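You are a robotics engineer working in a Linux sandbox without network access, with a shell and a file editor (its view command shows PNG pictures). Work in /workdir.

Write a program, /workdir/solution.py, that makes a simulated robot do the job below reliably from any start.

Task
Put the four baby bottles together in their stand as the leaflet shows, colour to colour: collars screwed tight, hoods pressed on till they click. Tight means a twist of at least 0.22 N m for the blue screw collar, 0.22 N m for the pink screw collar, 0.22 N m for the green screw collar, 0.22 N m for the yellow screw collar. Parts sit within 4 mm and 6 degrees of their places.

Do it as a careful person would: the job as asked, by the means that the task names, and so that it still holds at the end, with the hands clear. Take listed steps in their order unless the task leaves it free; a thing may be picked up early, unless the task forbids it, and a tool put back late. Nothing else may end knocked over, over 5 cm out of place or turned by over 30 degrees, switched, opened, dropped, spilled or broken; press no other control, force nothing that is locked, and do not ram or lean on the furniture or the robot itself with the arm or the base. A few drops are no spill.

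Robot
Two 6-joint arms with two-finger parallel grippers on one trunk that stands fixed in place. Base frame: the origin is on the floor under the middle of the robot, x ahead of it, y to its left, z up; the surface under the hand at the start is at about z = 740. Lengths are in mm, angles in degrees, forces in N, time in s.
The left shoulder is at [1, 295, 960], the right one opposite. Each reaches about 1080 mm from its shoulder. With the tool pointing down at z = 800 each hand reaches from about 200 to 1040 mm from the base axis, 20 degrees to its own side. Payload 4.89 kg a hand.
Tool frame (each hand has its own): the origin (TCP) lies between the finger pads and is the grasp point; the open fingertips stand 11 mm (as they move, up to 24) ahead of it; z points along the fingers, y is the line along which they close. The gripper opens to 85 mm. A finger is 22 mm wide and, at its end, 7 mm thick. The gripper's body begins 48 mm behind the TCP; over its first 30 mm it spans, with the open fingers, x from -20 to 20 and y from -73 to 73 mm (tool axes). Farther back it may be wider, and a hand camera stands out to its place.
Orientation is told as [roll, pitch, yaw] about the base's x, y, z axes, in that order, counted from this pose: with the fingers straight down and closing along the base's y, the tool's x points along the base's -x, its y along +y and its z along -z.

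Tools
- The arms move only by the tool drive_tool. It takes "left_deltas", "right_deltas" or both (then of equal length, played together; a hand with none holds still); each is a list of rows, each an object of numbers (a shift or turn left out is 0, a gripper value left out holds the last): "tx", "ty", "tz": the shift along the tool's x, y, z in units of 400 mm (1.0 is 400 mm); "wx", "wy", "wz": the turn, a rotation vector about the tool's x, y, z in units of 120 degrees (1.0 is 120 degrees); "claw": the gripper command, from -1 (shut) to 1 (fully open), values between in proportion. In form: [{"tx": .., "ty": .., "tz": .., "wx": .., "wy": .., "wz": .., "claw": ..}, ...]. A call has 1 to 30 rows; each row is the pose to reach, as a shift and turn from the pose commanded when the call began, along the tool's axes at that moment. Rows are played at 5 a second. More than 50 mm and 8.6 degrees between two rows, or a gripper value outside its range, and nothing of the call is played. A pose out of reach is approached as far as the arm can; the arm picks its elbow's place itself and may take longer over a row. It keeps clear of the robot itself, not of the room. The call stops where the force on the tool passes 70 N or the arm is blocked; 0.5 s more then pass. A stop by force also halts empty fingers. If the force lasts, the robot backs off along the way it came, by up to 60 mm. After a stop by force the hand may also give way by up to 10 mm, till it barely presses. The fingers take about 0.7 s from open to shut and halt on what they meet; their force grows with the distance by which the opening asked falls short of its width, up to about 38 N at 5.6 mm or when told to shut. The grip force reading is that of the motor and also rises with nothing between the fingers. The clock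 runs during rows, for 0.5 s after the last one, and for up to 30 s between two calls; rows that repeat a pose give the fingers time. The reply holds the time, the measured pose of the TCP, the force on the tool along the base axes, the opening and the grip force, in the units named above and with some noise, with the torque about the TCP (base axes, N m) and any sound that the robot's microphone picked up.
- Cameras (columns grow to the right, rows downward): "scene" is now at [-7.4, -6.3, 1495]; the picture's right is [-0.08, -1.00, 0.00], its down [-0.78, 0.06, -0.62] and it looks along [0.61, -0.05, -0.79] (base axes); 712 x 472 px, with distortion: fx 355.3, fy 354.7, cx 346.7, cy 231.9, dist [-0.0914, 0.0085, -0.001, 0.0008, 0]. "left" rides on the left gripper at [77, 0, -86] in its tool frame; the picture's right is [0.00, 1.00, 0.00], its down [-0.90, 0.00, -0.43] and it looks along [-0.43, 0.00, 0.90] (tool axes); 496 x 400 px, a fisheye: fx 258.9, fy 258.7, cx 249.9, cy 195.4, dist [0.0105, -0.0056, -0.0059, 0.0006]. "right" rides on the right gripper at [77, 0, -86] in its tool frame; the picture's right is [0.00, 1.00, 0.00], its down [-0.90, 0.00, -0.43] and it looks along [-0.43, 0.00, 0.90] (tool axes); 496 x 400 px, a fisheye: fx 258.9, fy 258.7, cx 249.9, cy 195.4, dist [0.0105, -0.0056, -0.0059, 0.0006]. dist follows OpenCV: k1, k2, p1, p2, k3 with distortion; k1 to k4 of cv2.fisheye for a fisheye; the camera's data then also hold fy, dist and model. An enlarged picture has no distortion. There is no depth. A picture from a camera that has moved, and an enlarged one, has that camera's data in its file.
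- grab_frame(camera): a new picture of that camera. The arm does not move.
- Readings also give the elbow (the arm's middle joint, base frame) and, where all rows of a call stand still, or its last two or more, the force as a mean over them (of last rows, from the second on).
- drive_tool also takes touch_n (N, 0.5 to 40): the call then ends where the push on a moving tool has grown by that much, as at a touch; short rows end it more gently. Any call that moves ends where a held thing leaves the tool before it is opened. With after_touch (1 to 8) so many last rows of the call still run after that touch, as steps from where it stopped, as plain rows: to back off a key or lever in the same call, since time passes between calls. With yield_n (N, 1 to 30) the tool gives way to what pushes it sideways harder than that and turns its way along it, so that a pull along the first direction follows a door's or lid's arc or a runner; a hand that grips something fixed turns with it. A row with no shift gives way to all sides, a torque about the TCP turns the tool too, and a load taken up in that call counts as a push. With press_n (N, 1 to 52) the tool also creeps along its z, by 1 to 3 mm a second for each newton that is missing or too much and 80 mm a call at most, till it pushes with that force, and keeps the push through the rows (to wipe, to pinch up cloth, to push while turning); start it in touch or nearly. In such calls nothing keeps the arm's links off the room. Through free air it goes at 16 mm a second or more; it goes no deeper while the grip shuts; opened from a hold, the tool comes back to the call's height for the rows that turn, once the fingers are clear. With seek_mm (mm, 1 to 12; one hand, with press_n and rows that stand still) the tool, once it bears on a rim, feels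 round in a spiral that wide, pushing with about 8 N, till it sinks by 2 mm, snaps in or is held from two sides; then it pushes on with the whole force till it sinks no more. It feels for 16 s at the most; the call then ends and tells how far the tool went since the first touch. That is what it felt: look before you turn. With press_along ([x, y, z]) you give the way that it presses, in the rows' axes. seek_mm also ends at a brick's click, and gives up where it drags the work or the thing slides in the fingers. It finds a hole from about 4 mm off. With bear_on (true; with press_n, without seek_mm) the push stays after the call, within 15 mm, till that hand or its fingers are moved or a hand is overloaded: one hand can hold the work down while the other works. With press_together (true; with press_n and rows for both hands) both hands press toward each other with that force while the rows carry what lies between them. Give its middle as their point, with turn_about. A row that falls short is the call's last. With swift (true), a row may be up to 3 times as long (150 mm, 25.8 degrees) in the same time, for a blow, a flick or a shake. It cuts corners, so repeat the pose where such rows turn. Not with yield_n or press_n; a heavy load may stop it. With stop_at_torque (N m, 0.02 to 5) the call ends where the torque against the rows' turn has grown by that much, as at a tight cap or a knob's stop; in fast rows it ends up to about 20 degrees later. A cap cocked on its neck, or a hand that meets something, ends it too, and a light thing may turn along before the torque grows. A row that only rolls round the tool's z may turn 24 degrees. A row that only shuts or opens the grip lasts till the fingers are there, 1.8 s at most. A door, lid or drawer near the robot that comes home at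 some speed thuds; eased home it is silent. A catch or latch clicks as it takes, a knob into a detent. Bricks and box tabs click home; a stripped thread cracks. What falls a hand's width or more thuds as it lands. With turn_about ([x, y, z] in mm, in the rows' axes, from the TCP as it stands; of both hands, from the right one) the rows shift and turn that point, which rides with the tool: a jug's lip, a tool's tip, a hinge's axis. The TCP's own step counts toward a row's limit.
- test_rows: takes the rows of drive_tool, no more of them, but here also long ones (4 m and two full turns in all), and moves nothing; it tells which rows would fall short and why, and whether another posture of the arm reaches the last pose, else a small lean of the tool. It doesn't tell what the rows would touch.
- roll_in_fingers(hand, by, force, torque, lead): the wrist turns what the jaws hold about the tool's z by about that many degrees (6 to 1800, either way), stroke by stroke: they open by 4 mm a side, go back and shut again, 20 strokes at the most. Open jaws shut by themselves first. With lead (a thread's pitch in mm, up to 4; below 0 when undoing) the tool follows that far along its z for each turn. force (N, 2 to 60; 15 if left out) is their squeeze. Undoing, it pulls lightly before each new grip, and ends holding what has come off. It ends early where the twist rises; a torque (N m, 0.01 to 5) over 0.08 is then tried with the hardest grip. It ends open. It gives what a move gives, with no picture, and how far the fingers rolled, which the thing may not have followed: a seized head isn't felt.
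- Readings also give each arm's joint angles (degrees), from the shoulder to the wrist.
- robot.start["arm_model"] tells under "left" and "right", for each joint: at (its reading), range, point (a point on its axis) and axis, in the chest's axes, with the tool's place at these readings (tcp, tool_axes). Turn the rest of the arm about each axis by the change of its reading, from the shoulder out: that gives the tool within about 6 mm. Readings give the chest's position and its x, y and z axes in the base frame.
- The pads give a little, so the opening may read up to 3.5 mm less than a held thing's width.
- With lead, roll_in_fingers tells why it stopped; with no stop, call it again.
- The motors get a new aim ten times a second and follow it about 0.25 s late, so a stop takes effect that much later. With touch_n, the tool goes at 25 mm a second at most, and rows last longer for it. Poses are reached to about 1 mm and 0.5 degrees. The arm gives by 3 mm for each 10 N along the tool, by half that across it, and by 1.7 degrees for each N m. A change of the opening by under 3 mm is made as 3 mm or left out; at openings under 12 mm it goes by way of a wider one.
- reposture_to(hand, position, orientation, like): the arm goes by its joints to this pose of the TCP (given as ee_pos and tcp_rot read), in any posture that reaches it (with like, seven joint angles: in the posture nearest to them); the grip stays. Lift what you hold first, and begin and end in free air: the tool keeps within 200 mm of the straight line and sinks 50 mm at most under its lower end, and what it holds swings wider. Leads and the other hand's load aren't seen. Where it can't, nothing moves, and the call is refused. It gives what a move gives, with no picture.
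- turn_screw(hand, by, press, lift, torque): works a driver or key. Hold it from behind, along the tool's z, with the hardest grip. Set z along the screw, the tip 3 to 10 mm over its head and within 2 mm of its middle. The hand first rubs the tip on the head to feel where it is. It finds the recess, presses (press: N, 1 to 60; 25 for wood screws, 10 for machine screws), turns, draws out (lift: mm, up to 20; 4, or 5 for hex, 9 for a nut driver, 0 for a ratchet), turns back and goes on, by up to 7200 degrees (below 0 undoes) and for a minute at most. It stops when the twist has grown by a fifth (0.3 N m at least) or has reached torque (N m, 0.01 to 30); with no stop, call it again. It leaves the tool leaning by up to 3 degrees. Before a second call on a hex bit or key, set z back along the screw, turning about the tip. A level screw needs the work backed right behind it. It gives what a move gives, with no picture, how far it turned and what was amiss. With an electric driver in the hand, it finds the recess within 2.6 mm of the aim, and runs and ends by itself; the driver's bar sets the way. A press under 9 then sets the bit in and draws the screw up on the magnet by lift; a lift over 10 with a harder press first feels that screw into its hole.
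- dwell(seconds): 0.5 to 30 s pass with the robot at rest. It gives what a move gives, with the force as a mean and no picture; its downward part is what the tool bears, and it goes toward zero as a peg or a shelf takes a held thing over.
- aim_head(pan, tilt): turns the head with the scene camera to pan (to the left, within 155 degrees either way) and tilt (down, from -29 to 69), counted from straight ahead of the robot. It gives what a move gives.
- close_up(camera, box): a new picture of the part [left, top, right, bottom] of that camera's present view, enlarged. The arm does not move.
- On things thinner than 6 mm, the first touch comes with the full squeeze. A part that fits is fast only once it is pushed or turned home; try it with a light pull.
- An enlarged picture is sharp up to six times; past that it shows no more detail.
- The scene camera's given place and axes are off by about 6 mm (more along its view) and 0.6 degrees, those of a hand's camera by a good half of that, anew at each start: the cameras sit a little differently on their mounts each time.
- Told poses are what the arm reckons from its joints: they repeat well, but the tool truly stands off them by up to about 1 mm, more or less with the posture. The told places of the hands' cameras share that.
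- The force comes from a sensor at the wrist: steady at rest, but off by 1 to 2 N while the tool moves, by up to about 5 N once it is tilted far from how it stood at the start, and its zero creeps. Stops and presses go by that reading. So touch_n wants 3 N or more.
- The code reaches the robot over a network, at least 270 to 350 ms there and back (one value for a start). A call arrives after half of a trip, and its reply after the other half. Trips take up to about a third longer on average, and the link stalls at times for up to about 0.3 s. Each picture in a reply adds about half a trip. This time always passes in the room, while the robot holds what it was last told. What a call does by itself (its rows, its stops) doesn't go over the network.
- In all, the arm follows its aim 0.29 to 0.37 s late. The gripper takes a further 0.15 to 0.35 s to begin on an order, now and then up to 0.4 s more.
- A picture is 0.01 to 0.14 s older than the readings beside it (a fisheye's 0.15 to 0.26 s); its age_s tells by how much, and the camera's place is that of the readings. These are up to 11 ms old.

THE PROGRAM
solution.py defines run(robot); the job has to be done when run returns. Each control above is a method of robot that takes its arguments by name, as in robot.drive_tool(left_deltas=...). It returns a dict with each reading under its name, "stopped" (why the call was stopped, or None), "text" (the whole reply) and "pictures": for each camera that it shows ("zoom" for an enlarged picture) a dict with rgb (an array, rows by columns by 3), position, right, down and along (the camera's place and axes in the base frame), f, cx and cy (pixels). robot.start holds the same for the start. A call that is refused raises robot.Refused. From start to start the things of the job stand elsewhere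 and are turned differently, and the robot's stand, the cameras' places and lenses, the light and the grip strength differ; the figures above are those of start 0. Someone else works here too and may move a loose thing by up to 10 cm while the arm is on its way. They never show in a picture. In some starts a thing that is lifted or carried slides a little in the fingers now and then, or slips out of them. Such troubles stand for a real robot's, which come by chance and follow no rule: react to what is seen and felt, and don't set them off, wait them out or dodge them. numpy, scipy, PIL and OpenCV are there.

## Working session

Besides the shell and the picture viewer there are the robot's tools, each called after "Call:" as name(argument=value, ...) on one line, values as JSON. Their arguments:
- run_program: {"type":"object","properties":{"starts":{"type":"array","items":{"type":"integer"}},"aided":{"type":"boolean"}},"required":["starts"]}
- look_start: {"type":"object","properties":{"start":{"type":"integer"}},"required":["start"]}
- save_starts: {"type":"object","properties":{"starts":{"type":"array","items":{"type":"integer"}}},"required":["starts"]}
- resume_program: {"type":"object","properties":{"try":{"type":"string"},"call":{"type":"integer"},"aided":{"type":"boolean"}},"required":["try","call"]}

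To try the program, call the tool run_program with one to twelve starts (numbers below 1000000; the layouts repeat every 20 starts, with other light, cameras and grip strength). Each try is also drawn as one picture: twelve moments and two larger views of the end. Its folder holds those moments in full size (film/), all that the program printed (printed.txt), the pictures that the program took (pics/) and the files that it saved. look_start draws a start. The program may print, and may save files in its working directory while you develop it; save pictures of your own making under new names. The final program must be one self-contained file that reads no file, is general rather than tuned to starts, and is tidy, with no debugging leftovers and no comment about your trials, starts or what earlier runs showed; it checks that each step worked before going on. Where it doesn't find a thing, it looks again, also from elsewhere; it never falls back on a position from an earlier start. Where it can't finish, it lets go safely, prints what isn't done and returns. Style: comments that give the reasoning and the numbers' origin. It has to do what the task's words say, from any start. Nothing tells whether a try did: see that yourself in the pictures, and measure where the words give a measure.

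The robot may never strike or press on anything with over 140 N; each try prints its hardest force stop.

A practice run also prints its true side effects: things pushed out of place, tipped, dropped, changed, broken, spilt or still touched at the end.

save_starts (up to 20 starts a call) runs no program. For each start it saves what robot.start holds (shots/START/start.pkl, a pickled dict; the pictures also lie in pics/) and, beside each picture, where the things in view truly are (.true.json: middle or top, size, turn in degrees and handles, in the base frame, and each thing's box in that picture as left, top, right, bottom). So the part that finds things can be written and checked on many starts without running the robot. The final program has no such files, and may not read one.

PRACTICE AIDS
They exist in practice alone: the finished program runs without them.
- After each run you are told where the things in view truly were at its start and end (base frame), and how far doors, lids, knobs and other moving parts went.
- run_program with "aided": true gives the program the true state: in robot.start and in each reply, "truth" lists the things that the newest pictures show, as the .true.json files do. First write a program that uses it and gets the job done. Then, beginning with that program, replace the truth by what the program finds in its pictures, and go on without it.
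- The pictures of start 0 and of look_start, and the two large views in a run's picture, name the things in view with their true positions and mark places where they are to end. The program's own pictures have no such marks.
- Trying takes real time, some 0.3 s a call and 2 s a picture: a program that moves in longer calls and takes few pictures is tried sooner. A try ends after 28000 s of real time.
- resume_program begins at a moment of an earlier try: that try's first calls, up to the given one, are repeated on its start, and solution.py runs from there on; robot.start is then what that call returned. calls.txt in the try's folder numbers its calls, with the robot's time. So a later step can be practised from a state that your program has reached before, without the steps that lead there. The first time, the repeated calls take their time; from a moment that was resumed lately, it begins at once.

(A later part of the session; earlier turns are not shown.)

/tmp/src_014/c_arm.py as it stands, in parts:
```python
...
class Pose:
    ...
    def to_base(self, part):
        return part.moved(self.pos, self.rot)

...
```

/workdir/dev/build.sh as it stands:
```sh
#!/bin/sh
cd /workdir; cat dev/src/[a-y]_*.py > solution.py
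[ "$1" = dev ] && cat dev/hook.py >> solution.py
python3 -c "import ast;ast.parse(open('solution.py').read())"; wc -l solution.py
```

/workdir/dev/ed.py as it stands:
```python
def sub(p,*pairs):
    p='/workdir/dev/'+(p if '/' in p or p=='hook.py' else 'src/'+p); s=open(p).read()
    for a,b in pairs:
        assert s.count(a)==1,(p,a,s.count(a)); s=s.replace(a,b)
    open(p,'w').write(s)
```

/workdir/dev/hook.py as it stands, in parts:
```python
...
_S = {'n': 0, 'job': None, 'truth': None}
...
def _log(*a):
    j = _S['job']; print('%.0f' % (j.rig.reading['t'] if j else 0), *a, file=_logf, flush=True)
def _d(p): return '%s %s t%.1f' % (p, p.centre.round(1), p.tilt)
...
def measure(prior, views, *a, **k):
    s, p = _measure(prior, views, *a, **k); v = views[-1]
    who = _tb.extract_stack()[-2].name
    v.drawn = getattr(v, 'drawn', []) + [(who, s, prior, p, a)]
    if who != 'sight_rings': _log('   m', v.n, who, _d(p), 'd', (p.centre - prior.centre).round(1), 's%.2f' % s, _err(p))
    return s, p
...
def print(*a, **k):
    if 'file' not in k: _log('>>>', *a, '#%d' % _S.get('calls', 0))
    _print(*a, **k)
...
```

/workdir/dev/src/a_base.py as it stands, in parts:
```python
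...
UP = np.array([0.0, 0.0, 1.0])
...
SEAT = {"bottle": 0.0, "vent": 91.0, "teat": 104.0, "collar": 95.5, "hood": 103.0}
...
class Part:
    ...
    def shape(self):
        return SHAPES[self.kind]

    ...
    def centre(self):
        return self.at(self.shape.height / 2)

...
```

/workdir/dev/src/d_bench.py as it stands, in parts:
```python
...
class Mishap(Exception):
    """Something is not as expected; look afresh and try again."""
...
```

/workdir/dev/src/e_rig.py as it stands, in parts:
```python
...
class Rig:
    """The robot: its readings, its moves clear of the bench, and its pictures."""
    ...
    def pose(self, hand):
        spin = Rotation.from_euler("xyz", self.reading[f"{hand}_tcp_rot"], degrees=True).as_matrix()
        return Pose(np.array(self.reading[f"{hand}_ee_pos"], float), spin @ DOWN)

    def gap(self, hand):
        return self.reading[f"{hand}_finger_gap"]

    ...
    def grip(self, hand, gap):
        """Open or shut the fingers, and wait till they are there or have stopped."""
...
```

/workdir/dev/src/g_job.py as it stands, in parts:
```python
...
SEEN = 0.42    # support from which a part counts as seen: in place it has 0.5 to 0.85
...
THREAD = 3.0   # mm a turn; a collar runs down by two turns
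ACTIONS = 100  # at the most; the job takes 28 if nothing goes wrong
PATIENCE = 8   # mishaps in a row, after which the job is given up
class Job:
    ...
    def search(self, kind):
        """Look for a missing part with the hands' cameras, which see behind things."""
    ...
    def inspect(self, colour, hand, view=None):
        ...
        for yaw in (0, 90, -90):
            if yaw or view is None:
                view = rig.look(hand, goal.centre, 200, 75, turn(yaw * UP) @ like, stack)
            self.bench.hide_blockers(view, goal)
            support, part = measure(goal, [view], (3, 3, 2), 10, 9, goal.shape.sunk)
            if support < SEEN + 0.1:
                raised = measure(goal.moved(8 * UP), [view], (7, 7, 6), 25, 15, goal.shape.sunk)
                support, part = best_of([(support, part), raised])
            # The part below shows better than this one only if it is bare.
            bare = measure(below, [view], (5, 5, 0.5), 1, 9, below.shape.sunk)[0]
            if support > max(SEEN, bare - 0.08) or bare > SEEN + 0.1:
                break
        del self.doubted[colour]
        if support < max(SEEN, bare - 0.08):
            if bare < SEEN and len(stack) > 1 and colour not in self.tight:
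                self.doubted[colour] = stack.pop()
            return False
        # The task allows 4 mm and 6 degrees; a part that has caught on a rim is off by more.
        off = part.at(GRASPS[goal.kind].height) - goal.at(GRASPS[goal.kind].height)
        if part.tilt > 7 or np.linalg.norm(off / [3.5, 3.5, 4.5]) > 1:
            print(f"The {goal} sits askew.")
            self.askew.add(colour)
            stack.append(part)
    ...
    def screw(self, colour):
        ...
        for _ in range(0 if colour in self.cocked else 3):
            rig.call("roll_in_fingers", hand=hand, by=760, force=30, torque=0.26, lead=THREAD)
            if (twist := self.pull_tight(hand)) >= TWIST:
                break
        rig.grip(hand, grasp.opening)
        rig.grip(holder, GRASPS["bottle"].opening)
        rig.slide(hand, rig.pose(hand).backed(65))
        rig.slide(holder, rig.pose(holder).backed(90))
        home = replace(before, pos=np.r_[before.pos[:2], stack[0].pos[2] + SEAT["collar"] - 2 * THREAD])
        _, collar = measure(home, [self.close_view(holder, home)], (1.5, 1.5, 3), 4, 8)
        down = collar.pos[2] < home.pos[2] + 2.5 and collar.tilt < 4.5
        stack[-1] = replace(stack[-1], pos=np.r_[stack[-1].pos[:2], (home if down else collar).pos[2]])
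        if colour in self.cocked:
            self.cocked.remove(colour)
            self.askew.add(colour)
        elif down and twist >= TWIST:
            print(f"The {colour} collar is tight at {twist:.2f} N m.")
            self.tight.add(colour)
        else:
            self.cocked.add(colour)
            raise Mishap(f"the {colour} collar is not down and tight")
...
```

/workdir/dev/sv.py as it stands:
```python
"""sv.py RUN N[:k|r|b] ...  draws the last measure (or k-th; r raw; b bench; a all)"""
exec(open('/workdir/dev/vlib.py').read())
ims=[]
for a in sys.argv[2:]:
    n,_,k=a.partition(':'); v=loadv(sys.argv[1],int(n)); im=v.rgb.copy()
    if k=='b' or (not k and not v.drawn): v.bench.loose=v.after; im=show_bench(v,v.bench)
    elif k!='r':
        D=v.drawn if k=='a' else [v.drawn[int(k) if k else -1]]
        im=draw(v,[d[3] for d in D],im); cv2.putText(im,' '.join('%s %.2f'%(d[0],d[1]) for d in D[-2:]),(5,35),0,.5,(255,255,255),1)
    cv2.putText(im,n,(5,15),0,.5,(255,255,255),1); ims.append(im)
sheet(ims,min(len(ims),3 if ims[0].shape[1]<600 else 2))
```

View /workdir/dev/v.png

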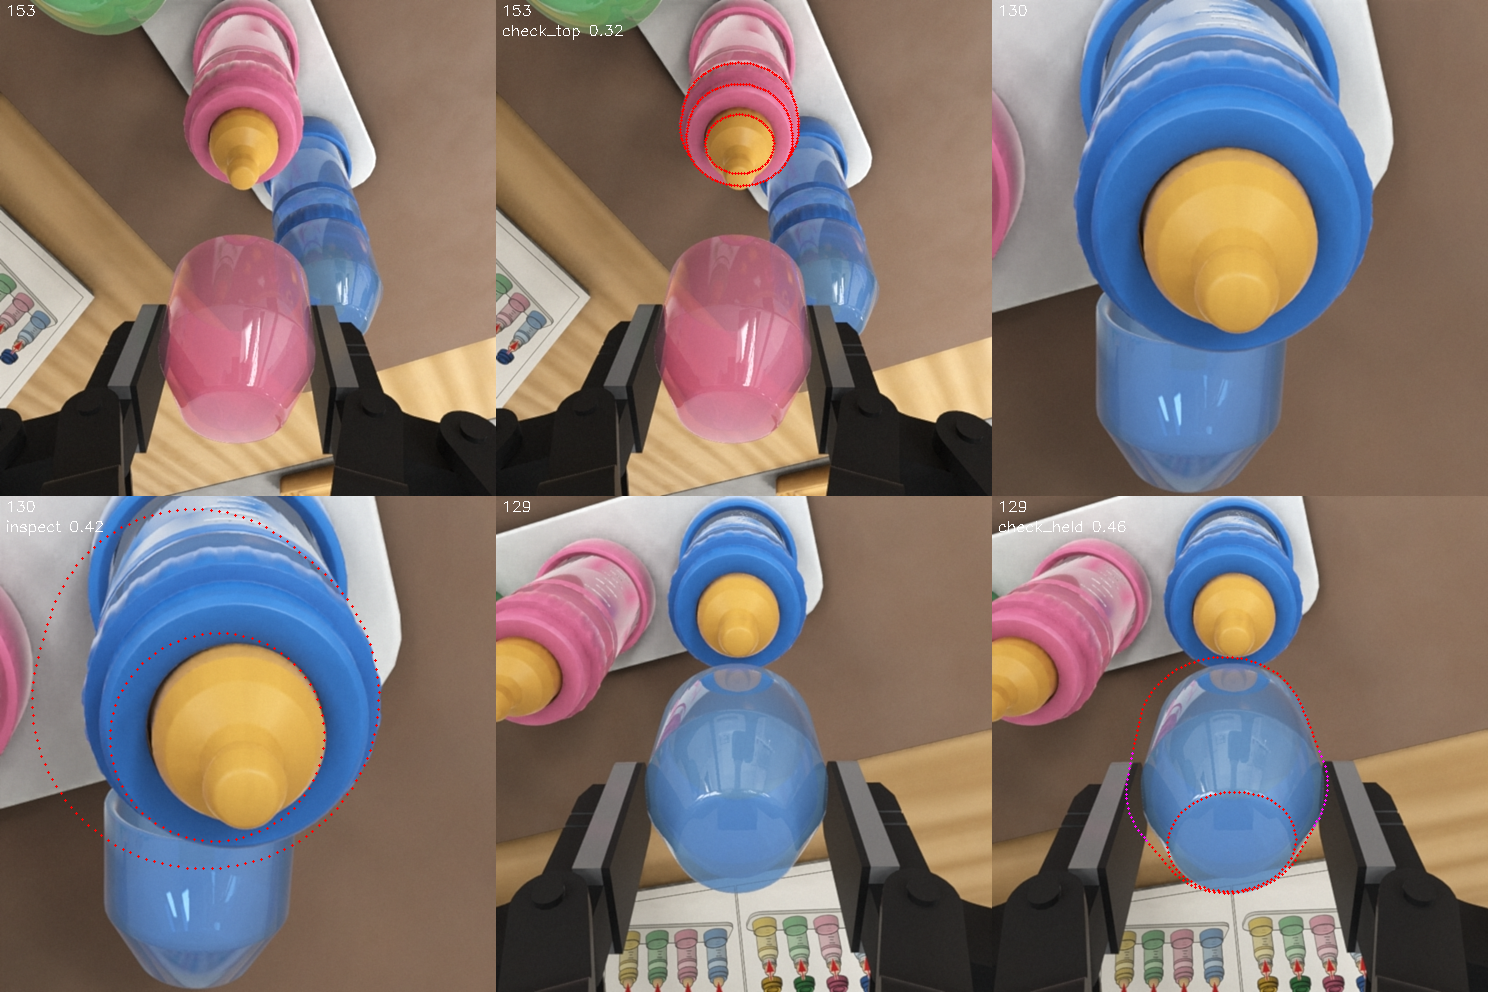

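```bash
cd /workdir; cat > dev/t20.py <<'E'
import re,glob,sys,collections,numpy as np
R=collections.defaultdict(list)
for f in sorted(glob.glob('runs/%s/log.txt'%sys.argv[1])):
    V=collections.defaultdict(list)
    for l in open(f):
        m=re.search(r'm (\d+) inspect (?:\w+ )?(bottle|vent|teat|collar|hood|ring) .* s(\d\.\d+)',l)
        if m: V[m.group(1)].append((m.group(2),float(m.group(3))))
    for n,v in V.items(): R[v[0][0]].append((round(max(s for k,s in v[:-1])-v[-1][1],2),f[9:-8]+':'+n))
for k in R: print(k,sorted(R[k])[:4])
E
python3 dev/t20.py '01[45]*'; cat dev/src/c_arm.py
```

```text
bottle [(-0.01, 'start100:32'), (0.03, 'start109:34'), (0.06, 'start106:23'), (0.11, 'start100:23')]
vent [(0.21, 'start108:64'), (0.23, 'start108:41'), (0.23, 'start113:51'), (0.25, 'start103:56')]
teat [(0.45, 'start103:73'), (0.45, 'start111:63'), (0.46, 'start101:63'), (0.46, 'start109:79')]
collar [(0.21, 'start103:90'), (0.21, 'start113:100'), (0.22, 'start101:85'), (0.23, 'start108:103')]
hood [(-0.15, 'start113:130'), (0.22, 'start109:151'), (0.22, 'start115:145'), (0.23, 'start102:137')]


# ---------------------------------------------------------------------------- the arms

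# Link lengths and joint ranges follow robot.start["arm_model"].
SIDE = {"left": 1, "right": -1}
BASE = {hand: np.array([60.0, 420.0 * side, 960.0]) for hand, side in SIDE.items()}
UPPER_ARM, FOREARM, WRIST, HAND_LENGTH, OFFSET = 425.0, 392.0, 100.0, 242.0, 134.0
DOWN = np.diag([-1.0, 1.0, -1.0])     # the tool's axes at roll, pitch and yaw zero
EYE = np.array([77.0, 0.0, -86.0])    # a hand's camera, in the tool's frame
GAZE = np.array([-0.43, 0.0, 0.903])


@dataclass(eq=False)
class Pose:
    """One pose of a tool, or many along a first axis."""
    pos: np.ndarray
    rot: np.ndarray

    def __getitem__(self, index):
        return Pose(self.pos[index], self.rot[index])

    def shifted(self, shift):
        return Pose(self.pos + shift, self.rot)

    def backed(self, distance):
        return self.shifted(-distance * self.rot[..., 2])

    def to_base(self, part):
        return part.moved(self.pos, self.rot)

    def to_tool(self, part):
        return part.moved(-self.rot.T @ self.pos, self.rot.T)


def stacked(poses):
    return Pose(np.vstack([p.pos for p in poses]), np.concatenate([p.rot.reshape(-1, 3, 3) for p in poses]))


def fingertip(gap):
    """How far the fingertips stand ahead of the TCP: they swing on 57.5 mm links."""
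    return np.sqrt(57.5 ** 2 - (gap / 2 - 5.5) ** 2) - 33


class Posture:
    """The elbow-up postures of one arm for many poses of its tool."""

    def __init__(self, hand, poses):
        side, self.base, self.poses = SIDE[hand], BASE[hand], poses
        along = poses.rot[..., 2]
        self.wrist = poses.pos - HAND_LENGTH * along
        out = self.wrist - self.base
        span = np.maximum(np.hypot(out[:, 0], out[:, 1]), OFFSET + 1)
        heading = np.arctan2(out[:, 1], out[:, 0]) + side * np.arcsin(OFFSET / span)
        forward = np.column_stack([np.cos(heading), np.sin(heading), 0 * heading])
        self.inward = side * np.cross(forward, UP)
        self.hinge = side * np.cross(self.inward, along)
        upright = np.linalg.norm(self.hinge, axis=1)
        self.hinge /= upright[:, None] + 1e-9
        out = out - WRIST * self.hinge
        far = np.sum(out * forward, axis=1)
        reach = np.hypot(far, out[:, 2])
        bend = np.arccos(np.clip((reach ** 2 - UPPER_ARM ** 2 - FOREARM ** 2) / (2 * UPPER_ARM * FOREARM), -1, 1))
        lean = np.arctan2(far, out[:, 2]) - np.arctan2(FOREARM * np.sin(bend), UPPER_ARM + FOREARM * np.cos(bend))
        self.elbow = self.base + UPPER_ARM * (np.sin(lean)[:, None] * forward + np.cos(lean)[:, None] * UP)
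        pitch = np.degrees(lean + bend + np.arctan2(self.hinge[:, 2], np.sum(self.hinge * forward, axis=1)))
        # The last joint's angle: from the wrist's hinge to the tool's -x, about the tool's z.
        self.roll = np.degrees(np.arctan2(np.sum(self.hinge * poses.rot[..., 1], axis=1),
                                          -np.sum(self.hinge * poses.rot[..., 0], axis=1)))
        # What is left to the nearest limit, in degrees or, for the reach, in steps of 3 mm.
        self.spare = np.min([(UPPER_ARM + FOREARM - 6 - reach) / 3, 158 - np.degrees(bend), pitch + 55,
                             250 - pitch, np.degrees(np.arcsin(np.minimum(upright, 1))) - 25,
                             168 - np.abs(self.roll), 100 - np.abs(np.degrees(heading)), (span - 230) / 3], axis=0)

    def links(self):
        """The arm down to the wrist as balls: (centres, radii)."""
        hub = self.wrist - WRIST * self.hinge
        shoulder = self.base + 0 * hub
        bars = [(shoulder + 138 * self.inward, self.elbow + 138 * self.inward, 58, 9),
                (self.elbow + 145 * self.inward, self.elbow, 62, 3),
                (self.elbow, hub - 127 * self.inward, 44, 9),
                (hub - 150 * self.inward, hub, 46, 5),
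                (hub - 20 * self.hinge, self.wrist, 44, 4),
                (self.wrist - 20 * self.poses.rot[..., 2], self.poses.backed(105).pos, 42, 6)]
        return (np.concatenate([np.linspace(a, b, count, axis=1) for a, b, _, count in bars], axis=1),
                np.concatenate([[radius] * count for _, _, radius, count in bars]))


def hand_balls(gap):
    """Fingers, palm and camera as rows of (x, y, z, radius) in the tool's frame."""
    inner, tip = gap / 2, fingertip(gap)
    finger = [(x, inner + 3.5, tip - back, 3.5) for x in (-8, 0, 8) for back in (3, 9)]
    finger += [(x, inner + 6.5, tip - back, 7) for x in (-5, 5) for back in (13, 23, 33)]
    finger += [(x, inner + out, tip - back, 9) for x in (-9, 9) for out, back in ((14, 41), (25, 52))]
    finger += [(x, 0.5 * inner + 39, z, 12) for x in (-8, 8) for z in (-55, -70, -85)] + [(0, 28, -68, 21)]
    rest = [(0, 0, -68, 21), (83, 0, -101, 26), (52, 0, -110, 17), (-38, 0, -95, 20), (-38, 0, -116, 20)]
    return np.vstack([finger, np.multiply(finger, [1, -1, 1, 1]), rest])


def part_balls(part):
    """A part's skin as rows of (x, y, z, radius)."""
    shape = part.shape
    heights = np.linspace(0, shape.height, int(shape.height / 12) + 2)
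    points = part.circles([*zip(np.interp(heights, *shape.outline.T[::-1]), heights), *shape.drums[:, [0, 1]]], 10)
    return np.column_stack([points, np.zeros(len(points))])


def body_balls(posture, gap, held=None):
    """Arm, hand and held part (in the tool's frame) as balls: (centres, radii)."""
    local = hand_balls(gap) if held is None else np.vstack([hand_balls(gap), part_balls(held)])
    centres, radii = posture.links()
    placed = posture.poses.pos[:, None] + local[:, :3] @ posture.poses.rot.transpose(0, 2, 1)
    return np.concatenate([centres, placed], axis=1), np.r_[radii, local[:, 3]]


def line(start, end, step=25.0):
    """Poses along the straight way from start to end."""
    swivel = turn_of(start.rot.T @ end.rot)
    count = int(max(np.linalg.norm(end.pos - start.pos) / step, np.linalg.norm(swivel) / 3.6) + 1)
    shares = np.arange(1, count + 1)[:, None] / count
    return Pose(start.pos + shares * (end.pos - start.pos),
                start.rot @ Rotation.from_rotvec(np.radians(shares * swivel)).as_matrix())


def sweep(hand, start, end):
    """Like line, but the tool turns the way round that keeps its last joint in range."""
    rolls = Posture(hand, stacked([start, end])).roll
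    swivel = turn_of(swing(start.rot[:, 2], end.rot[:, 2]))
    count = int(max(np.linalg.norm(end.pos - start.pos) / 21, np.hypot(np.ptp(rolls), np.linalg.norm(swivel)) / 2.4) + 1)
    shares = np.arange(1, count + 1)[:, None] / count
    poses = Pose(start.pos + shares * (end.pos - start.pos),
                 Rotation.from_rotvec(np.radians(shares * swivel)).as_matrix() @ start.rot)
    lacking = rolls[0] + shares * (rolls[1] - rolls[0]) - Posture(hand, poses).roll[:, None]
    return Pose(poses.pos, poses.rot @ Rotation.from_rotvec(np.radians(lacking * UP)).as_matrix())
```

```bash
cd /workdir; python3 - <<'E'
exec(open('dev/ed.py').read())
sub('g_job.py',("""            # The part below shows better than this one only if it is bare.
            bare = measure(below, [view], (5, 5, 0.5), 1, 9, below.shape.sunk)[0]
            if support > max(SEEN, bare - 0.08) or bare > SEEN + 0.1:
                break
        del self.doubted[colour]
        if support < max(SEEN, bare - 0.08):
""","""            # The part below shows better than this one only if it is bare, or else a ring.
            bare = measure(below, [view], (5, 5, 0.5), 1, 9, below.shape.sunk)[0]
            there = support > max(SEEN, bare - 0.1 * (below.kind == "ring"))
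            if there or bare > SEEN + 0.1:
                break
        del self.doubted[colour]
        if not there:
"""),("""        stack[-1] = replace(stack[-1], pos=np.r_[stack[-1].pos[:2], (home if down else collar).pos[2]])
""","""        stack[-1] = replace(stack[-1], pos=np.r_[stack[-1].centre[:2], (home if down else collar).pos[2]], axis=UP)
"""),("""        home = replace(before, pos=np.r_[before.pos[:2], stack[0].pos[2] + SEAT["collar"] - 2 * THREAD])
""","""        home = replace(before, pos=np.r_[before.pos[:2], stack[0].pos[2] + SEAT["collar"] - 2 * THREAD], axis=UP)
"""))
s=open('dev/hook.py').read()
s+='''
# ---- fault injection: the hand lets go on the way
INJECT = dict(bottle=0.05, vent=0.09, teat=0.09, collar=0.09, hood=0.07)
_follow = Rig.follow
def _fol(self, hand, path, gap=None):
    if 'rng' not in _S: _S['rng'] = np.random.default_rng(int(self.robot.start['pictures']['scene']['rgb'][::7, ::7].astype(int).sum()))
    h = self.held[hand]; rng = _S['rng']
    if h is not None and rng.random() < INJECT.get(h.kind, 0) and _S.setdefault('dropped', []).count(h.kind) < 2:
        _S['dropped'].append(h.kind); n = int(rng.integers(1, len(path.pos) + 1)); _follow(self, hand, path[:n], gap)
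        _log('>>> INJECT drop', _d(self.pose(hand).to_base(h)), '#%d' % _S['calls'])
        a = self.asked[hand]; self.grip(hand, self.gap(hand) + 14); self.grip(hand, a)
        raise Mishap('injected: the held thing left the tool')
    return _follow(self, hand, path, gap)
if INJECT: Rig.follow = _fol; PATIENCE = 5; ACTIONS = 70
'''
open('dev/hook.py','w').write(s)
E
dev/build.sh dev; python3 -c "import solution"; rm -f log.txt
```

```text
2095 solution.py
```

Call:
run_program(starts=[116,117,118,119], aided=true)

```text
start 116: the program ran to its end; ended at 275 s after 111 calls; force stops 0; side effects: none; picture: runs/016_start116/film.png
truly, at the start (base frame, mm): bottle stand middle [540.0, 10.0, 763.0], turned -90.0 degrees; blue baby bottle middle [639.0, 418.0, 797.0], turned 7.0 degrees; air vent middle [398.0, 192.0, 756.0], turned -40.0 degrees; teat middle [359.0, 91.0, 765.0], turned -54.0 degrees; pink baby bottle middle [664.0, -153.0, 797.0], turned -160.0 degrees; air vent middle [342.0, 267.0, 756.0], turned 119.0 degrees; teat middle [435.0, 277.0, 765.0], turned -112.0 degrees; green baby bottle middle [645.0, -4.0, 797.0], turned -112.0 degrees; air vent middle [324.0, -331.0, 754.0], turned -74.0 degrees; teat middle [375.0, -42.0, 765.0], turned 64.0 degrees; yellow baby bottle middle [780.0, -254.0, 790.0], turned -37.0 degrees; air vent middle [372.0, -204.0, 756.0], turned 129.0 degrees; teat middle [444.0, -137.0, 765.0], turned -9.0 degrees; blue screw collar middle [395.0, -370.0, 757.0], turned 1.0 degrees; blue bottle hood middle [724.0, 394.0, 763.0], turned -18.0 degrees; pink screw collar middle [384.0, 380.0, 757.0], turned 3.0 degrees
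truly, at the end (base frame, mm): bottle stand middle [540.0, 10.0, 763.0], turned -90.0 degrees; blue baby bottle middle [540.0, 127.0, 807.0], turned -52.0 degrees; air vent middle [398.0, 192.0, 756.0], turned -40.0 degrees; teat middle [359.0, 91.0, 765.0], turned -54.0 degrees; pink baby bottle middle [664.0, -153.0, 797.0], turned -160.0 degrees; air vent middle [342.0, 267.0, 756.0], turned 119.0 degrees; teat middle [435.0, 277.0, 765.0], turned -112.0 degrees; green baby bottle middle [533.0, -119.0, 803.0], turned 177.0 degrees; air vent middle [324.0, -331.0, 754.0], turned -74.0 degrees; teat middle [375.0, -42.0, 765.0], turned 64.0 degrees; yellow baby bottle middle [673.0, -222.0, 797.0], turned -28.0 degrees; air vent middle [372.0, -204.0, 756.0], turned 129.0 degrees; teat middle [444.0, -137.0, 765.0], turned -9.0 degrees; blue screw collar middle [395.0, -370.0, 757.0], turned 1.0 degrees; blue bottle hood middle [724.0, 394.0, 763.0], turned -18.0 degrees; pink screw collar middle [384.0, 380.0, 757.0], turned 3.0 degrees
60 s: the bottles
146 s: injected: the held thing left the tool
186 s: injected: the held thing left the tool
192 s: the right arm stopped: stopped in row 5 (right hand): the held thing left the tool; the commanded pose is now the measured one
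206 s: the green bottle is not where it was
229 s: the green bottle is not where it was
260 s: the green bottle is not where it was
Stopping: the green bottle is not where it was
Not done: pink bottle not in place; green bottle not in place; yellow bottle not in place; blue vent not in place; pink vent not in place; green vent not in place; yellow vent not in place; blue teat not in place; pink teat not in place; green teat not in place; yellow teat not in place; blue collar not in place; pink collar not in place; green collar not in place; yellow collar not in place; blue hood not in place; pink hood not in place; green hood not in place; yellow hood not in place; blue collar not tight; pink collar not tight; green collar not tight; yellow collar not tight; blue hood not clicked; pink hood not clicked; green hood not clicked; yellow hood not clicked

start 117: the program ran to its end; ended at 879 s after 435 calls; force stops 0; side effects: none; picture: runs/016_start117/film.png
truly, at the start (base frame, mm): bottle stand middle [540.0, -40.0, 763.0], turned -90.0 degrees; blue baby bottle middle [708.0, 431.0, 764.0], turned 158.0 degrees; air vent middle [521.0, 266.0, 756.0], turned 133.0 degrees; teat middle [460.0, 85.0, 765.0], turned 55.0 degrees; pink baby bottle middle [584.0, -245.0, 797.0], turned -124.0 degrees; air vent middle [392.0, 277.0, 756.0], turned 71.0 degrees; teat middle [374.0, 113.0, 765.0], turned -62.0 degrees; green baby bottle middle [572.0, 182.0, 797.0], turned 40.0 degrees; air vent middle [355.0, -257.0, 756.0], turned -46.0 degrees; teat middle [318.0, -2.0, 762.0], turned -41.0 degrees; yellow baby bottle middle [596.0, -360.0, 797.0], turned 147.0 degrees; air vent middle [464.0, -331.0, 756.0], turned 52.0 degrees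; teat middle [393.0, -79.0, 765.0], turned 72.0 degrees; blue screw collar middle [321.0, -98.0, 756.0], turned -12.0 degrees; blue bottle hood middle [641.0, 7.0, 770.0], turned -5.0 degrees; pink screw collar middle [460.0, 158.0, 757.0], turned -94.0 degrees
truly, at the end (base frame, mm): bottle stand middle [540.0, -40.0, 763.0], turned -90.0 degrees; blue baby bottle middle [540.0, 78.0, 807.0], turned 126.0 degrees; air vent middle [539.0, -1.0, 857.0], turned 103.0 degrees; teat middle [540.0, -78.0, 879.0], turned 71.0 degrees; pink baby bottle middle [539.0, -1.0, 807.0], turned -78.0 degrees; air vent middle [540.0, 78.0, 857.0], turned 58.0 degrees; teat middle [540.0, 78.0, 879.0], turned -47.0 degrees; green baby bottle middle [539.0, -79.0, 807.0], turned -4.0 degrees; air vent middle [540.0, -156.0, 857.0], turned -18.0 degrees; teat middle [539.0, -1.0, 879.0], turned -9.0 degrees; yellow baby bottle middle [540.0, -156.0, 807.0], turned 162.0 degrees; air vent middle [540.0, -78.0, 857.0], turned 26.0 degrees; teat middle [540.0, -156.0, 879.0], turned 58.0 degrees; blue screw collar middle [541.0, 67.0, 886.0], turned 15.0 degrees; blue bottle hood middle [641.0, 7.0, 770.0], turned -5.0 degrees; pink screw collar middle [539.0, -1.0, 863.0], turned -109.0 degrees
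60 s: the bottles
249 s: the vents
272 s: the fingers did not get the vent
374 s: injected: the held thing left the tool
The vent sits askew.
452 s: the teats
590 s: the collars
659 s: injected: the held thing left the tool
747 s: the blue collar is not where it was
770 s: the blue collar is not where it was
795 s: the blue collar is not where it was
820 s: the blue collar is not where it was
844 s: the blue collar is not where it was
866 s: the blue collar is not where it was
Stopping: the blue collar is not where it was
Not done: blue collar not in place; blue hood not in place; pink hood not in place; green hood not in place; yellow hood not in place; blue collar not tight; pink collar not tight; green collar not tight; yellow collar not tight; blue hood not clicked; pink hood not clicked; green hood not clicked; yellow hood not clicked

start 118: the program ran to its end; ended at 1656 s after 743 calls; force stops 0; side effects: none; picture: runs/016_start118/film.png
truly, at the start (base frame, mm): bottle stand middle [640.0, -90.0, 763.0], turned -90.0 degrees; blue baby bottle middle [865.0, 146.0, 790.0], turned 42.0 degrees; air vent middle [423.0, 75.0, 754.0], turned -101.0 degrees; teat middle [512.0, -208.0, 765.0], turned -117.0 degrees; pink baby bottle middle [727.0, -226.0, 797.0], turned 109.0 degrees; air vent middle [610.0, 137.0, 756.0], turned 164.0 degrees; teat middle [550.0, 161.0, 765.0], turned 62.0 degrees; green baby bottle middle [772.0, -138.0, 797.0], turned -66.0 degrees; air vent middle [560.0, -505.0, 754.0], turned -105.0 degrees; teat middle [432.0, -246.0, 765.0], turned 126.0 degrees; yellow baby bottle middle [674.0, -486.0, 797.0], turned -52.0 degrees; air vent middle [448.0, -424.0, 756.0], turned -114.0 degrees;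 teat middle [420.0, -112.0, 763.0], turned 81.0 degrees; blue screw collar middle [530.0, -285.0, 757.0], turned -179.0 degrees; blue bottle hood middle [875.0, 232.0, 763.0], turned 151.0 degrees; pink screw collar middle [437.0, -47.0, 757.0], turned 104.0 degrees
truly, at the end (base frame, mm): bottle stand middle [640.0, -90.0, 763.0], turned -90.0 degrees; blue baby bottle middle [640.0, 28.0, 807.0], turned 72.0 degrees; air vent middle [641.0, 28.0, 857.0], turned -132.0 degrees; teat middle [639.0, -207.0, 879.0], turned -119.0 degrees; pink baby bottle middle [641.0, -51.0, 807.0], turned 116.0 degrees; air vent middle [640.0, -128.0, 857.0], turned 130.0 degrees; teat middle [641.0, 28.0, 879.0], turned 47.0 degrees; green baby bottle middle [640.0, -129.0, 807.0], turned -78.0 degrees; air vent middle [642.0, -51.0, 861.0], turned -63.0 degrees; teat middle [640.0, -128.0, 879.0], turned 141.0 degrees; yellow baby bottle middle [640.0, -207.0, 807.0], turned -22.0 degrees; air vent middle [639.0, -207.0, 857.0], turned -146.0 degrees; teat middle [514.0, -207.0, 757.0], turned 173.0 degrees; blue screw collar middle [634.0, -443.0, 757.0], turned 166.0 degrees; blue bottle hood middle [875.0, 232.0, 763.0], turned 151.0 degrees; pink screw collar middle [437.0, -47.0, 757.0], turned 104.0 degrees
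60 s: the bottles
95 s: injected: the held thing left the tool
158 s: injected: the held thing left the tool
316 s: the vents
330 s: the vent is not where it was
400 s: injected: the held thing left the tool
465 s: injected: the held thing left the tool
The vent has slid in the fingers; setting it down to take it anew.
The vent has slid in the fingers; setting it down to take it anew.
592 s: the vent is not where it was
The vent has slid in the fingers; setting it down to take it anew.
The vent has slid in the fingers; setting it down to take it anew.
The vent has slid in the fingers; setting it down to take it anew.
729 s: the vent is not where it was
755 s: the vent is not where it was
The vent has slid in the fingers; setting it down to take it anew.
The vent has slid in the fingers; setting it down to take it anew.
The vent has slid in the fingers; setting it down to take it anew.
The vent has slid in the fingers; setting it down to take it anew.
965 s: the teats
1126 s: the teat does not go onto its seat
1209 s: the teat does not go onto its seat
1231 s: injected: the held thing left the tool
1297 s: the teat does not go onto its seat
1308 s: injected: the held thing left the tool
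1381 s: there is no way to take the teat
1431 s: there is no way to take the teat
1473 s: there is no way to take the teat
1519 s: there is no way to take the teat
1570 s: there is no way to take the teat
1625 s: there is no way to take the teat
Stopping: there is no way to take the teat
Not done: pink teat not in place; blue collar not in place; pink collar not in place; green collar not in place; yellow collar not in place; blue hood not in place; pink hood not in place; green hood not in place; yellow hood not in place; blue collar not tight; pink collar not tight; green collar not tight; yellow collar not tight; blue hood not clicked; pink hood not clicked; green hood not clicked; yellow hood not clicked

start 119: the program ran to its end; ended at 1406 s after 622 calls; force stops 0; side effects: none; picture: runs/016_start119/film.png
truly, at the start (base frame, mm): bottle stand middle [590.0, -40.0, 763.0], turned -90.0 degrees; blue baby bottle middle [825.0, 306.0, 790.0], turned 106.0 degrees; air vent middle [371.0, 116.0, 753.0], turned -170.0 degrees; teat middle [581.0, 313.0, 765.0], turned 170.0 degrees; pink baby bottle middle [686.0, -408.0, 797.0], turned 102.0 degrees; air vent middle [480.0, 114.0, 756.0], turned 114.0 degrees; teat middle [501.0, -49.0, 765.0], turned 2.0 degrees; green baby bottle middle [706.0, -63.0, 797.0], turned 71.0 degrees; air vent middle [393.0, -21.0, 756.0], turned -52.0 degrees; teat middle [452.0, -55.0, 765.0], turned -171.0 degrees; yellow baby bottle middle [775.0, -366.0, 790.0], turned -84.0 degrees; air vent middle [522.0, -412.0, 756.0], turned -83.0 degrees; teat middle [409.0, -312.0, 765.0], turned 27.0 degrees; blue screw collar middle [376.0, -232.0, 757.0], turned 89.0 degrees; blue bottle hood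 middle [665.0, 337.0, 770.0], turned -21.0 degrees; pink screw collar middle [417.0, 221.0, 757.0], turned 54.0 degrees
truly, at the end (base frame, mm): bottle stand middle [589.0, -40.0, 763.0], turned -90.0 degrees; blue baby bottle middle [590.0, 77.0, 807.0], turned 45.0 degrees; air vent middle [590.0, 77.0, 857.0], turned 173.0 degrees; teat middle [590.0, 78.0, 879.0], turned 154.0 degrees; pink baby bottle middle [590.0, 0.0, 807.0], turned 147.0 degrees; air vent middle [589.0, -79.0, 857.0], turned 46.0 degrees; teat middle [589.0, -79.0, 879.0], turned 0.0 degrees; green baby bottle middle [589.0, -79.0, 807.0], turned 101.0 degrees; air vent middle [589.0, 0.0, 857.0], turned -144.0 degrees; teat middle [589.0, 0.0, 879.0], turned -172.0 degrees; yellow baby bottle middle [589.0, -157.0, 807.0], turned -69.0 degrees; air vent middle [589.0, -157.0, 857.0], turned -55.0 degrees; teat middle [589.0, -157.0, 879.0], turned 39.0 degrees; blue screw collar middle [590.0, 77.0, 857.0], turned 99.0 degrees; blue bottle hood middle [590.0, 77.0, 882.0], turned -66.0 degrees; pink screw collar middle [590.0, 0.0, 857.0], turned 22.0 degrees
59 s: the bottles
216 s: the vents
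317 s: injected: the held thing left the tool
364 s: injected: the held thing left the tool
448 s: the teats
482 s: injected: the held thing left the tool
596 s: the collars
The blue collar is tight at 0.43 N m.
The pink collar is tight at 0.36 N m.
The green collar is tight at 0.43 N m.
The yellow collar is tight at 0.46 N m.
1194 s: the hoods
1282 s: injected: the held thing left the tool
All four bottles are assembled.
```

```bash
cd /workdir; grep -v -E 'route none|calibrate' runs/016_start116/log.txt | awk '$1>=140' | cut -c1-165 | grep -v -E 'm [0-9]+ (tried|<genexpr>|<listcomp>)' | head -50; python3 dev/sv.py 016_start116 $(ls runs/016_start116/v*.pk | tail -6 | sed 's/.*v0*\([0-9]*\).pk/\1/' | tr '\n' ' ')
```

```text
141 >>> INJECT drop yellow bottle [ 672.9 -222.1  922.7] t0.1 #57
141   ! 58 drive_tool  ['heard: thud']
146 grip right gap 0.0 f 23 F [0.0, -0.1, -0.3] 
146 >>> 146 s: injected: the held thing left the tool #60
152 update v24 n=18 {} 
152 update v25 n=19 {} 
152 route green bottle [647.1  -3.7 797. ] t0.0 right slant 0 cost 42 -> green seat #65 
162 update v26 n=19 {} 
162    m 27 gauge green bottle [644.1  -3.1 796.9] t0.1 d [-0.  -0.  -0.1] s0.79 ERR [-0.9  0.9 -0.1] tt0
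162 route green bottle [644.1  -3.1 796.9] t0.1 right slant 0 cost 42 -> green seat #68 
166    m 28 gauge green bottle [644.6  -3.  796.7] t0.1 d [-0.1 -0.  -0.3] s0.76 ERR [-0.4  1.  -0.3] tt0
173 feel right short 0.2 off [0.4 0.2 0.2] F [-0.2, -0.4, 0.5] 
177 grip right gap 47.5 f 32 F [-0.4, -0.3, 0.3] 
181 >>> INJECT drop green bottle [562.8 -14.7 872.6] t0.1 #76
186 grip right gap 32.4 f 32 F [-0.5, -0.5, 0.0] 
186 >>> 186 s: injected: the held thing left the tool #79
190   ! 82 drive_tool stopped in row 5 (right hand): the held thing left the tool; the commanded  []
192 >>> 192 s: the right arm stopped: stopped in row 5 (right hand): the held thing left the tool; the commanded pose is now the measured one #82
197 update v30 n=19 {'green bottle*': 1} 
197 update v31 n=19 {'green bottle*': 1} 
197 route green bottle [ 550.9 -122.5  781.2] t90.0 right slant -45 cost 188 -> green seat #87 
206 update v32 n=19 {'green bottle*': 1} 
206 >>> 206 s: the green bottle is not where it was #90
220 update v35 n=19 {'green bottle*': 1} 
220 update v36 n=19 {'green bottle*': 1} 
220 route green bottle [ 550.9 -122.5  781.2] t90.0 right slant 45 cost 203 -> green seat #96 
229 update v37 n=18 {'green bottle*': 1, 'pink bottle*': 1, 'teat': 3} (1.6s)
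229 >>> 229 s: the green bottle is not where it was #99
244 update v40 n=19 {'green bottle*': 1} 
244 update v41 n=19 {'green bottle*': 1} 
244 route green bottle [ 551.  -122.5  781.2] t90.0 right slant -45 cost 278 -> green seat #105 (7.6s)
260 update v42 n=19 {'green bottle*': 1} 
260 >>> 260 s: the green bottle is not where it was #108
260 >>> Stopping: the green bottle is not where it was #108
274 >>> Not done: pink bottle not in place; green bottle not in place; yellow bottle not in place; blue vent not in place; pink vent not in place; green vent not in 
```

View /workdir/dev/v.png

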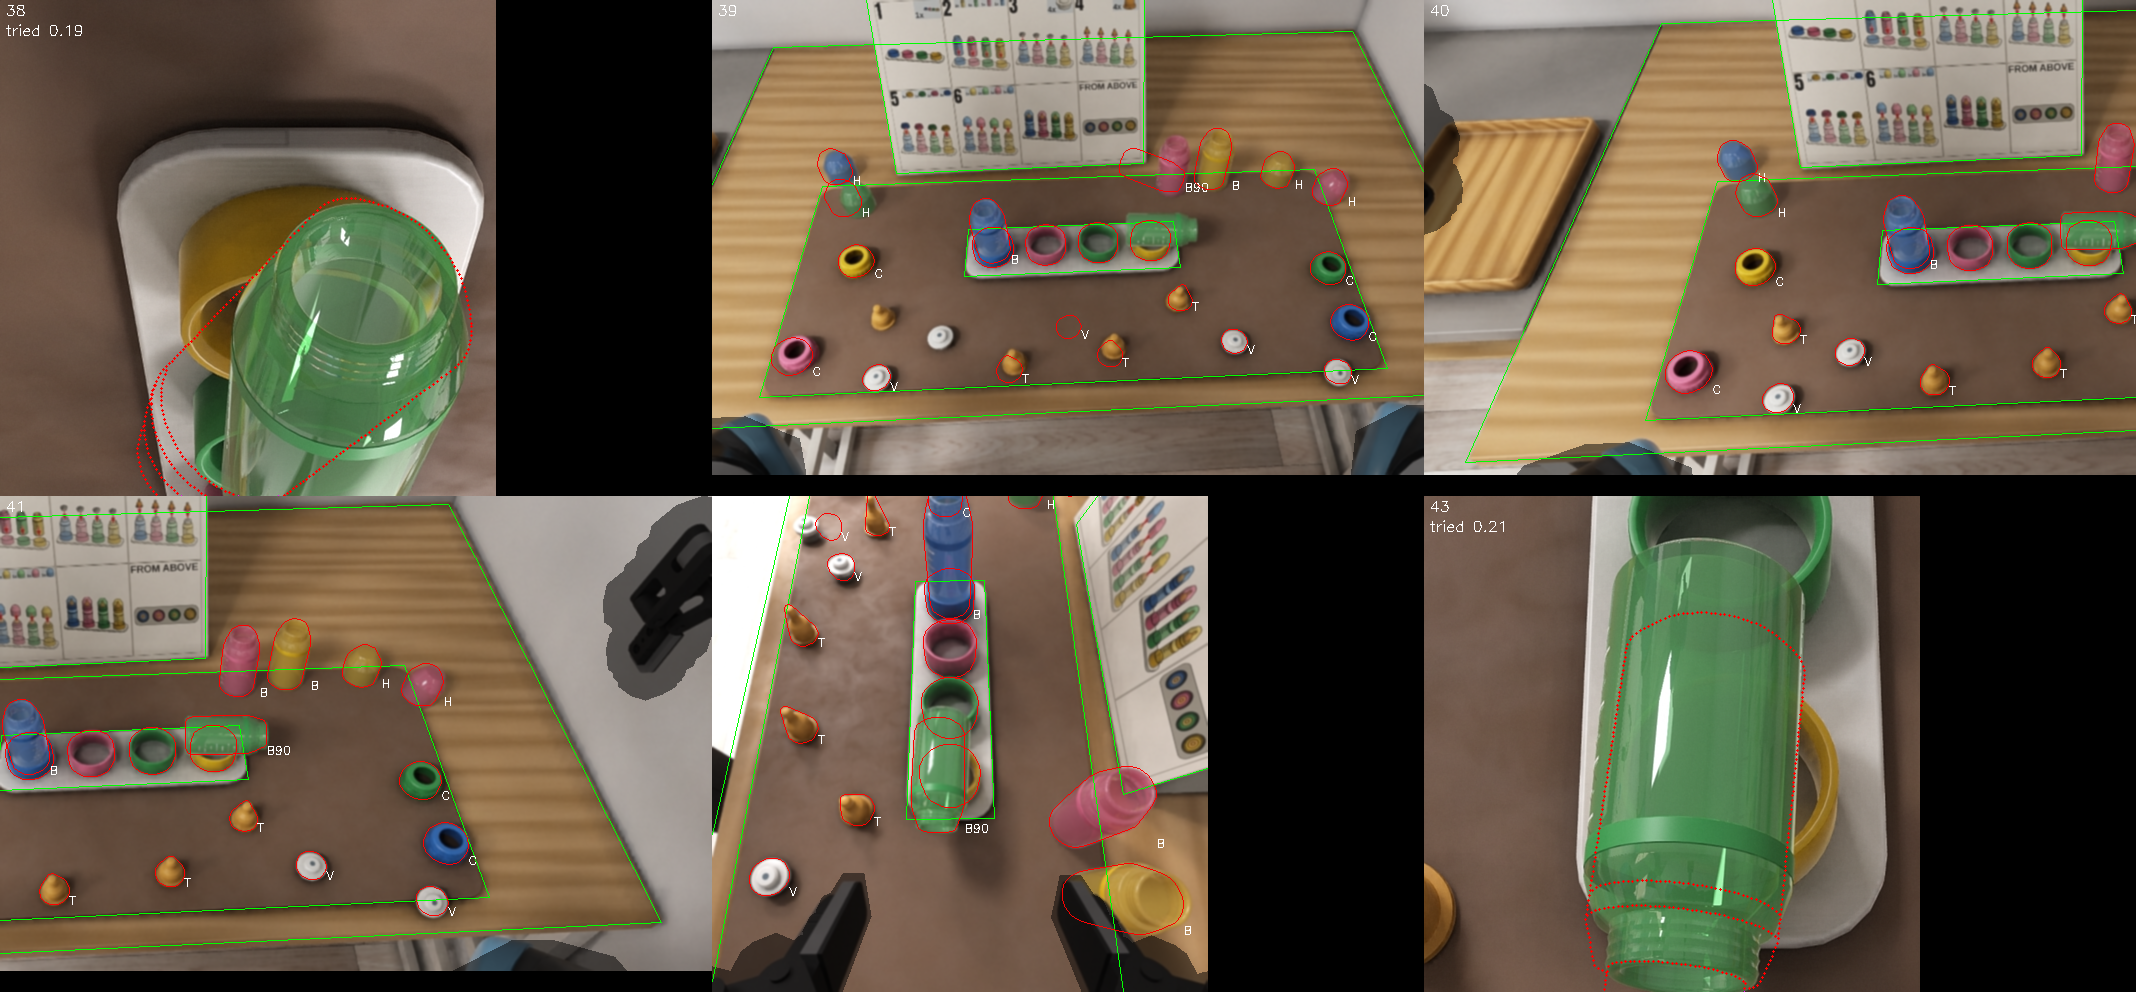

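```bash
cd /workdir; F='route none|calibrate|m [0-9]+ (tried|<genexpr>|<listcomp>)'; grep -v -E "$F" runs/016_start117/log.txt | awk '$1>=262 && $1<=273 || $1>=368 && $1<=425 || $1>=652 && $1<=672 || $1>=735 && $1<=750' | cut -c1-165; ls runs/016_start117/v*.pk | tail -1
```

```text
263    m 39 gauge vent [ 356.7 -258.   755.9] t0.1 d [-0.1 -0.  -0.1] s0.75 ERR [ 1.7 -1.  -0.1] tt0
269 feel right short -0.1 off [ 0.5 -0.5 -0.1] F [-0.1, -0.4, 0.6] 
272 grip right gap 0.0 f 22 F [0.1, -0.5, 0.3] 
272 >>> 272 s: the fingers did not get the vent #117
369 >>> INJECT drop vent [547.6 -78.7 899.3] t0.3 #174
374 grip right gap 0.0 f 20 F [0.5, -0.4, 0.2] 
374 >>> 374 s: injected: the held thing left the tool #177
386    m 58 inspect vent [543.1 -79.5 860.1] t12.1 d [2.7 0.  3.1] s0.51 ERR [ 2.1 -1.5 -2.9] tt35
386    m 58 inspect vent [543.  -79.3 862.4] t34.5 d [ 2.5  0.2 -2.6] s0.70 ERR [ 2.  -1.3 -0.6] tt35
386    m 58 inspect green bottle [540.8 -79.5 807.1] t0.2 d [ 0.5 -0.  -0. ] s0.34 ERR [ 0.8 -1.5  0.1] tt0
386 >>> The vent sits askew. #183
391 update v59 n=13 {'vent': 1} 
391 update v60 n=13 {'vent': 1} 
391 route vent [543.  -79.3 862.4] t34.5 left slant 0 cost 55 -> green seat #186 
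405 feel left short -0.4 off [ 0.4 -0.  -0.2] F [-1.1, -0.8, 1.4] 
408 grip left gap 33.7 f 27 F [-1.2, -0.5, 1.2] 
413    m 62 check_held vent [564.7 -94.2 897.7] t1.4 d [-0.  -0.7  1. ] s0.63 ERR [ 1.7 -1.2  0.7] tt2
413    m 62 check_held vent [564.5 -94.1 898. ] t1.7 d [-0.2 -0.7  1.3] s0.63 ERR [ 1.5 -1.1  1. ] tt2
413    m 62 check_top green bottle [541.7 -79.6 806.9] t0.5 d [ 1.4 -0.1 -0.2] s0.66 ERR [ 1.7 -1.6 -0.1] tt0
417 feel left short 0.4 off [0.1 0.2 0.4] F [-1.1, -0.1, 1.5] 
422    m 63 inspect vent [542.4 -78.8 856.6] t0.3 d [ 0.8  0.7 -0.4] s0.71 ERR [ 2.4 -0.8 -0.4] tt0
422    m 63 inspect green bottle [547.2 -80.2 806.9] t0.9 d [ 5.5 -0.6 -0. ] s0.27 ERR [ 7.2 -2.2 -0.1] tt0
422 route vent [524.7 267.  756. ] t0.0 left slant 0 cost 36 -> pink seat #202 
654 >>> INJECT drop blue collar [542.4  64.8 946.9] t0.1 #331
659 grip right gap 0.0 f 20 F [-0.6, -0.1, 0.1] 
659 >>> 659 s: injected: the held thing left the tool #334
665 update v102 n=7 {'blue collar*': 1} 
665 update v103 n=7 {'blue collar*': 1} 
665 route yellow collar [478.7 353.5 757.5] t0.0 left slant 0 cost 37 -> yellow seat #339 
671 update v104 n=7 {'blue collar*': 1} 
671    m 105 gauge yellow collar [477.8 352.4 757.7] t0.5 d [0.1 0.  0.2] s0.82 
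671 route yellow collar [477.8 352.4 757.7] t0.5 left slant 0 cost 38 -> yellow seat #342 
737    m 113 inspect green collar [540.4 -79.7 863.9] t0.8 d [-1.2 -1.6  0.9] s0.72 
737    m 113 inspect teat [541.  -79.  879.4] t0.2 d [-0.6 -0.9  0.2] s0.42 ERR [ 1.  -1.   0.4] tt0
737 route blue collar [286.4 409.3 764.1] t90.0 left slant -35 cost 224 -> blue blue collar [385.  239.  759.5] t0.0 #376 (2.4s)
747 update v114 n=5 {'blue collar*': 1} 
747 >>> 747 s: the blue collar is not where it was #380
runs/016_start117/v140.pk
```

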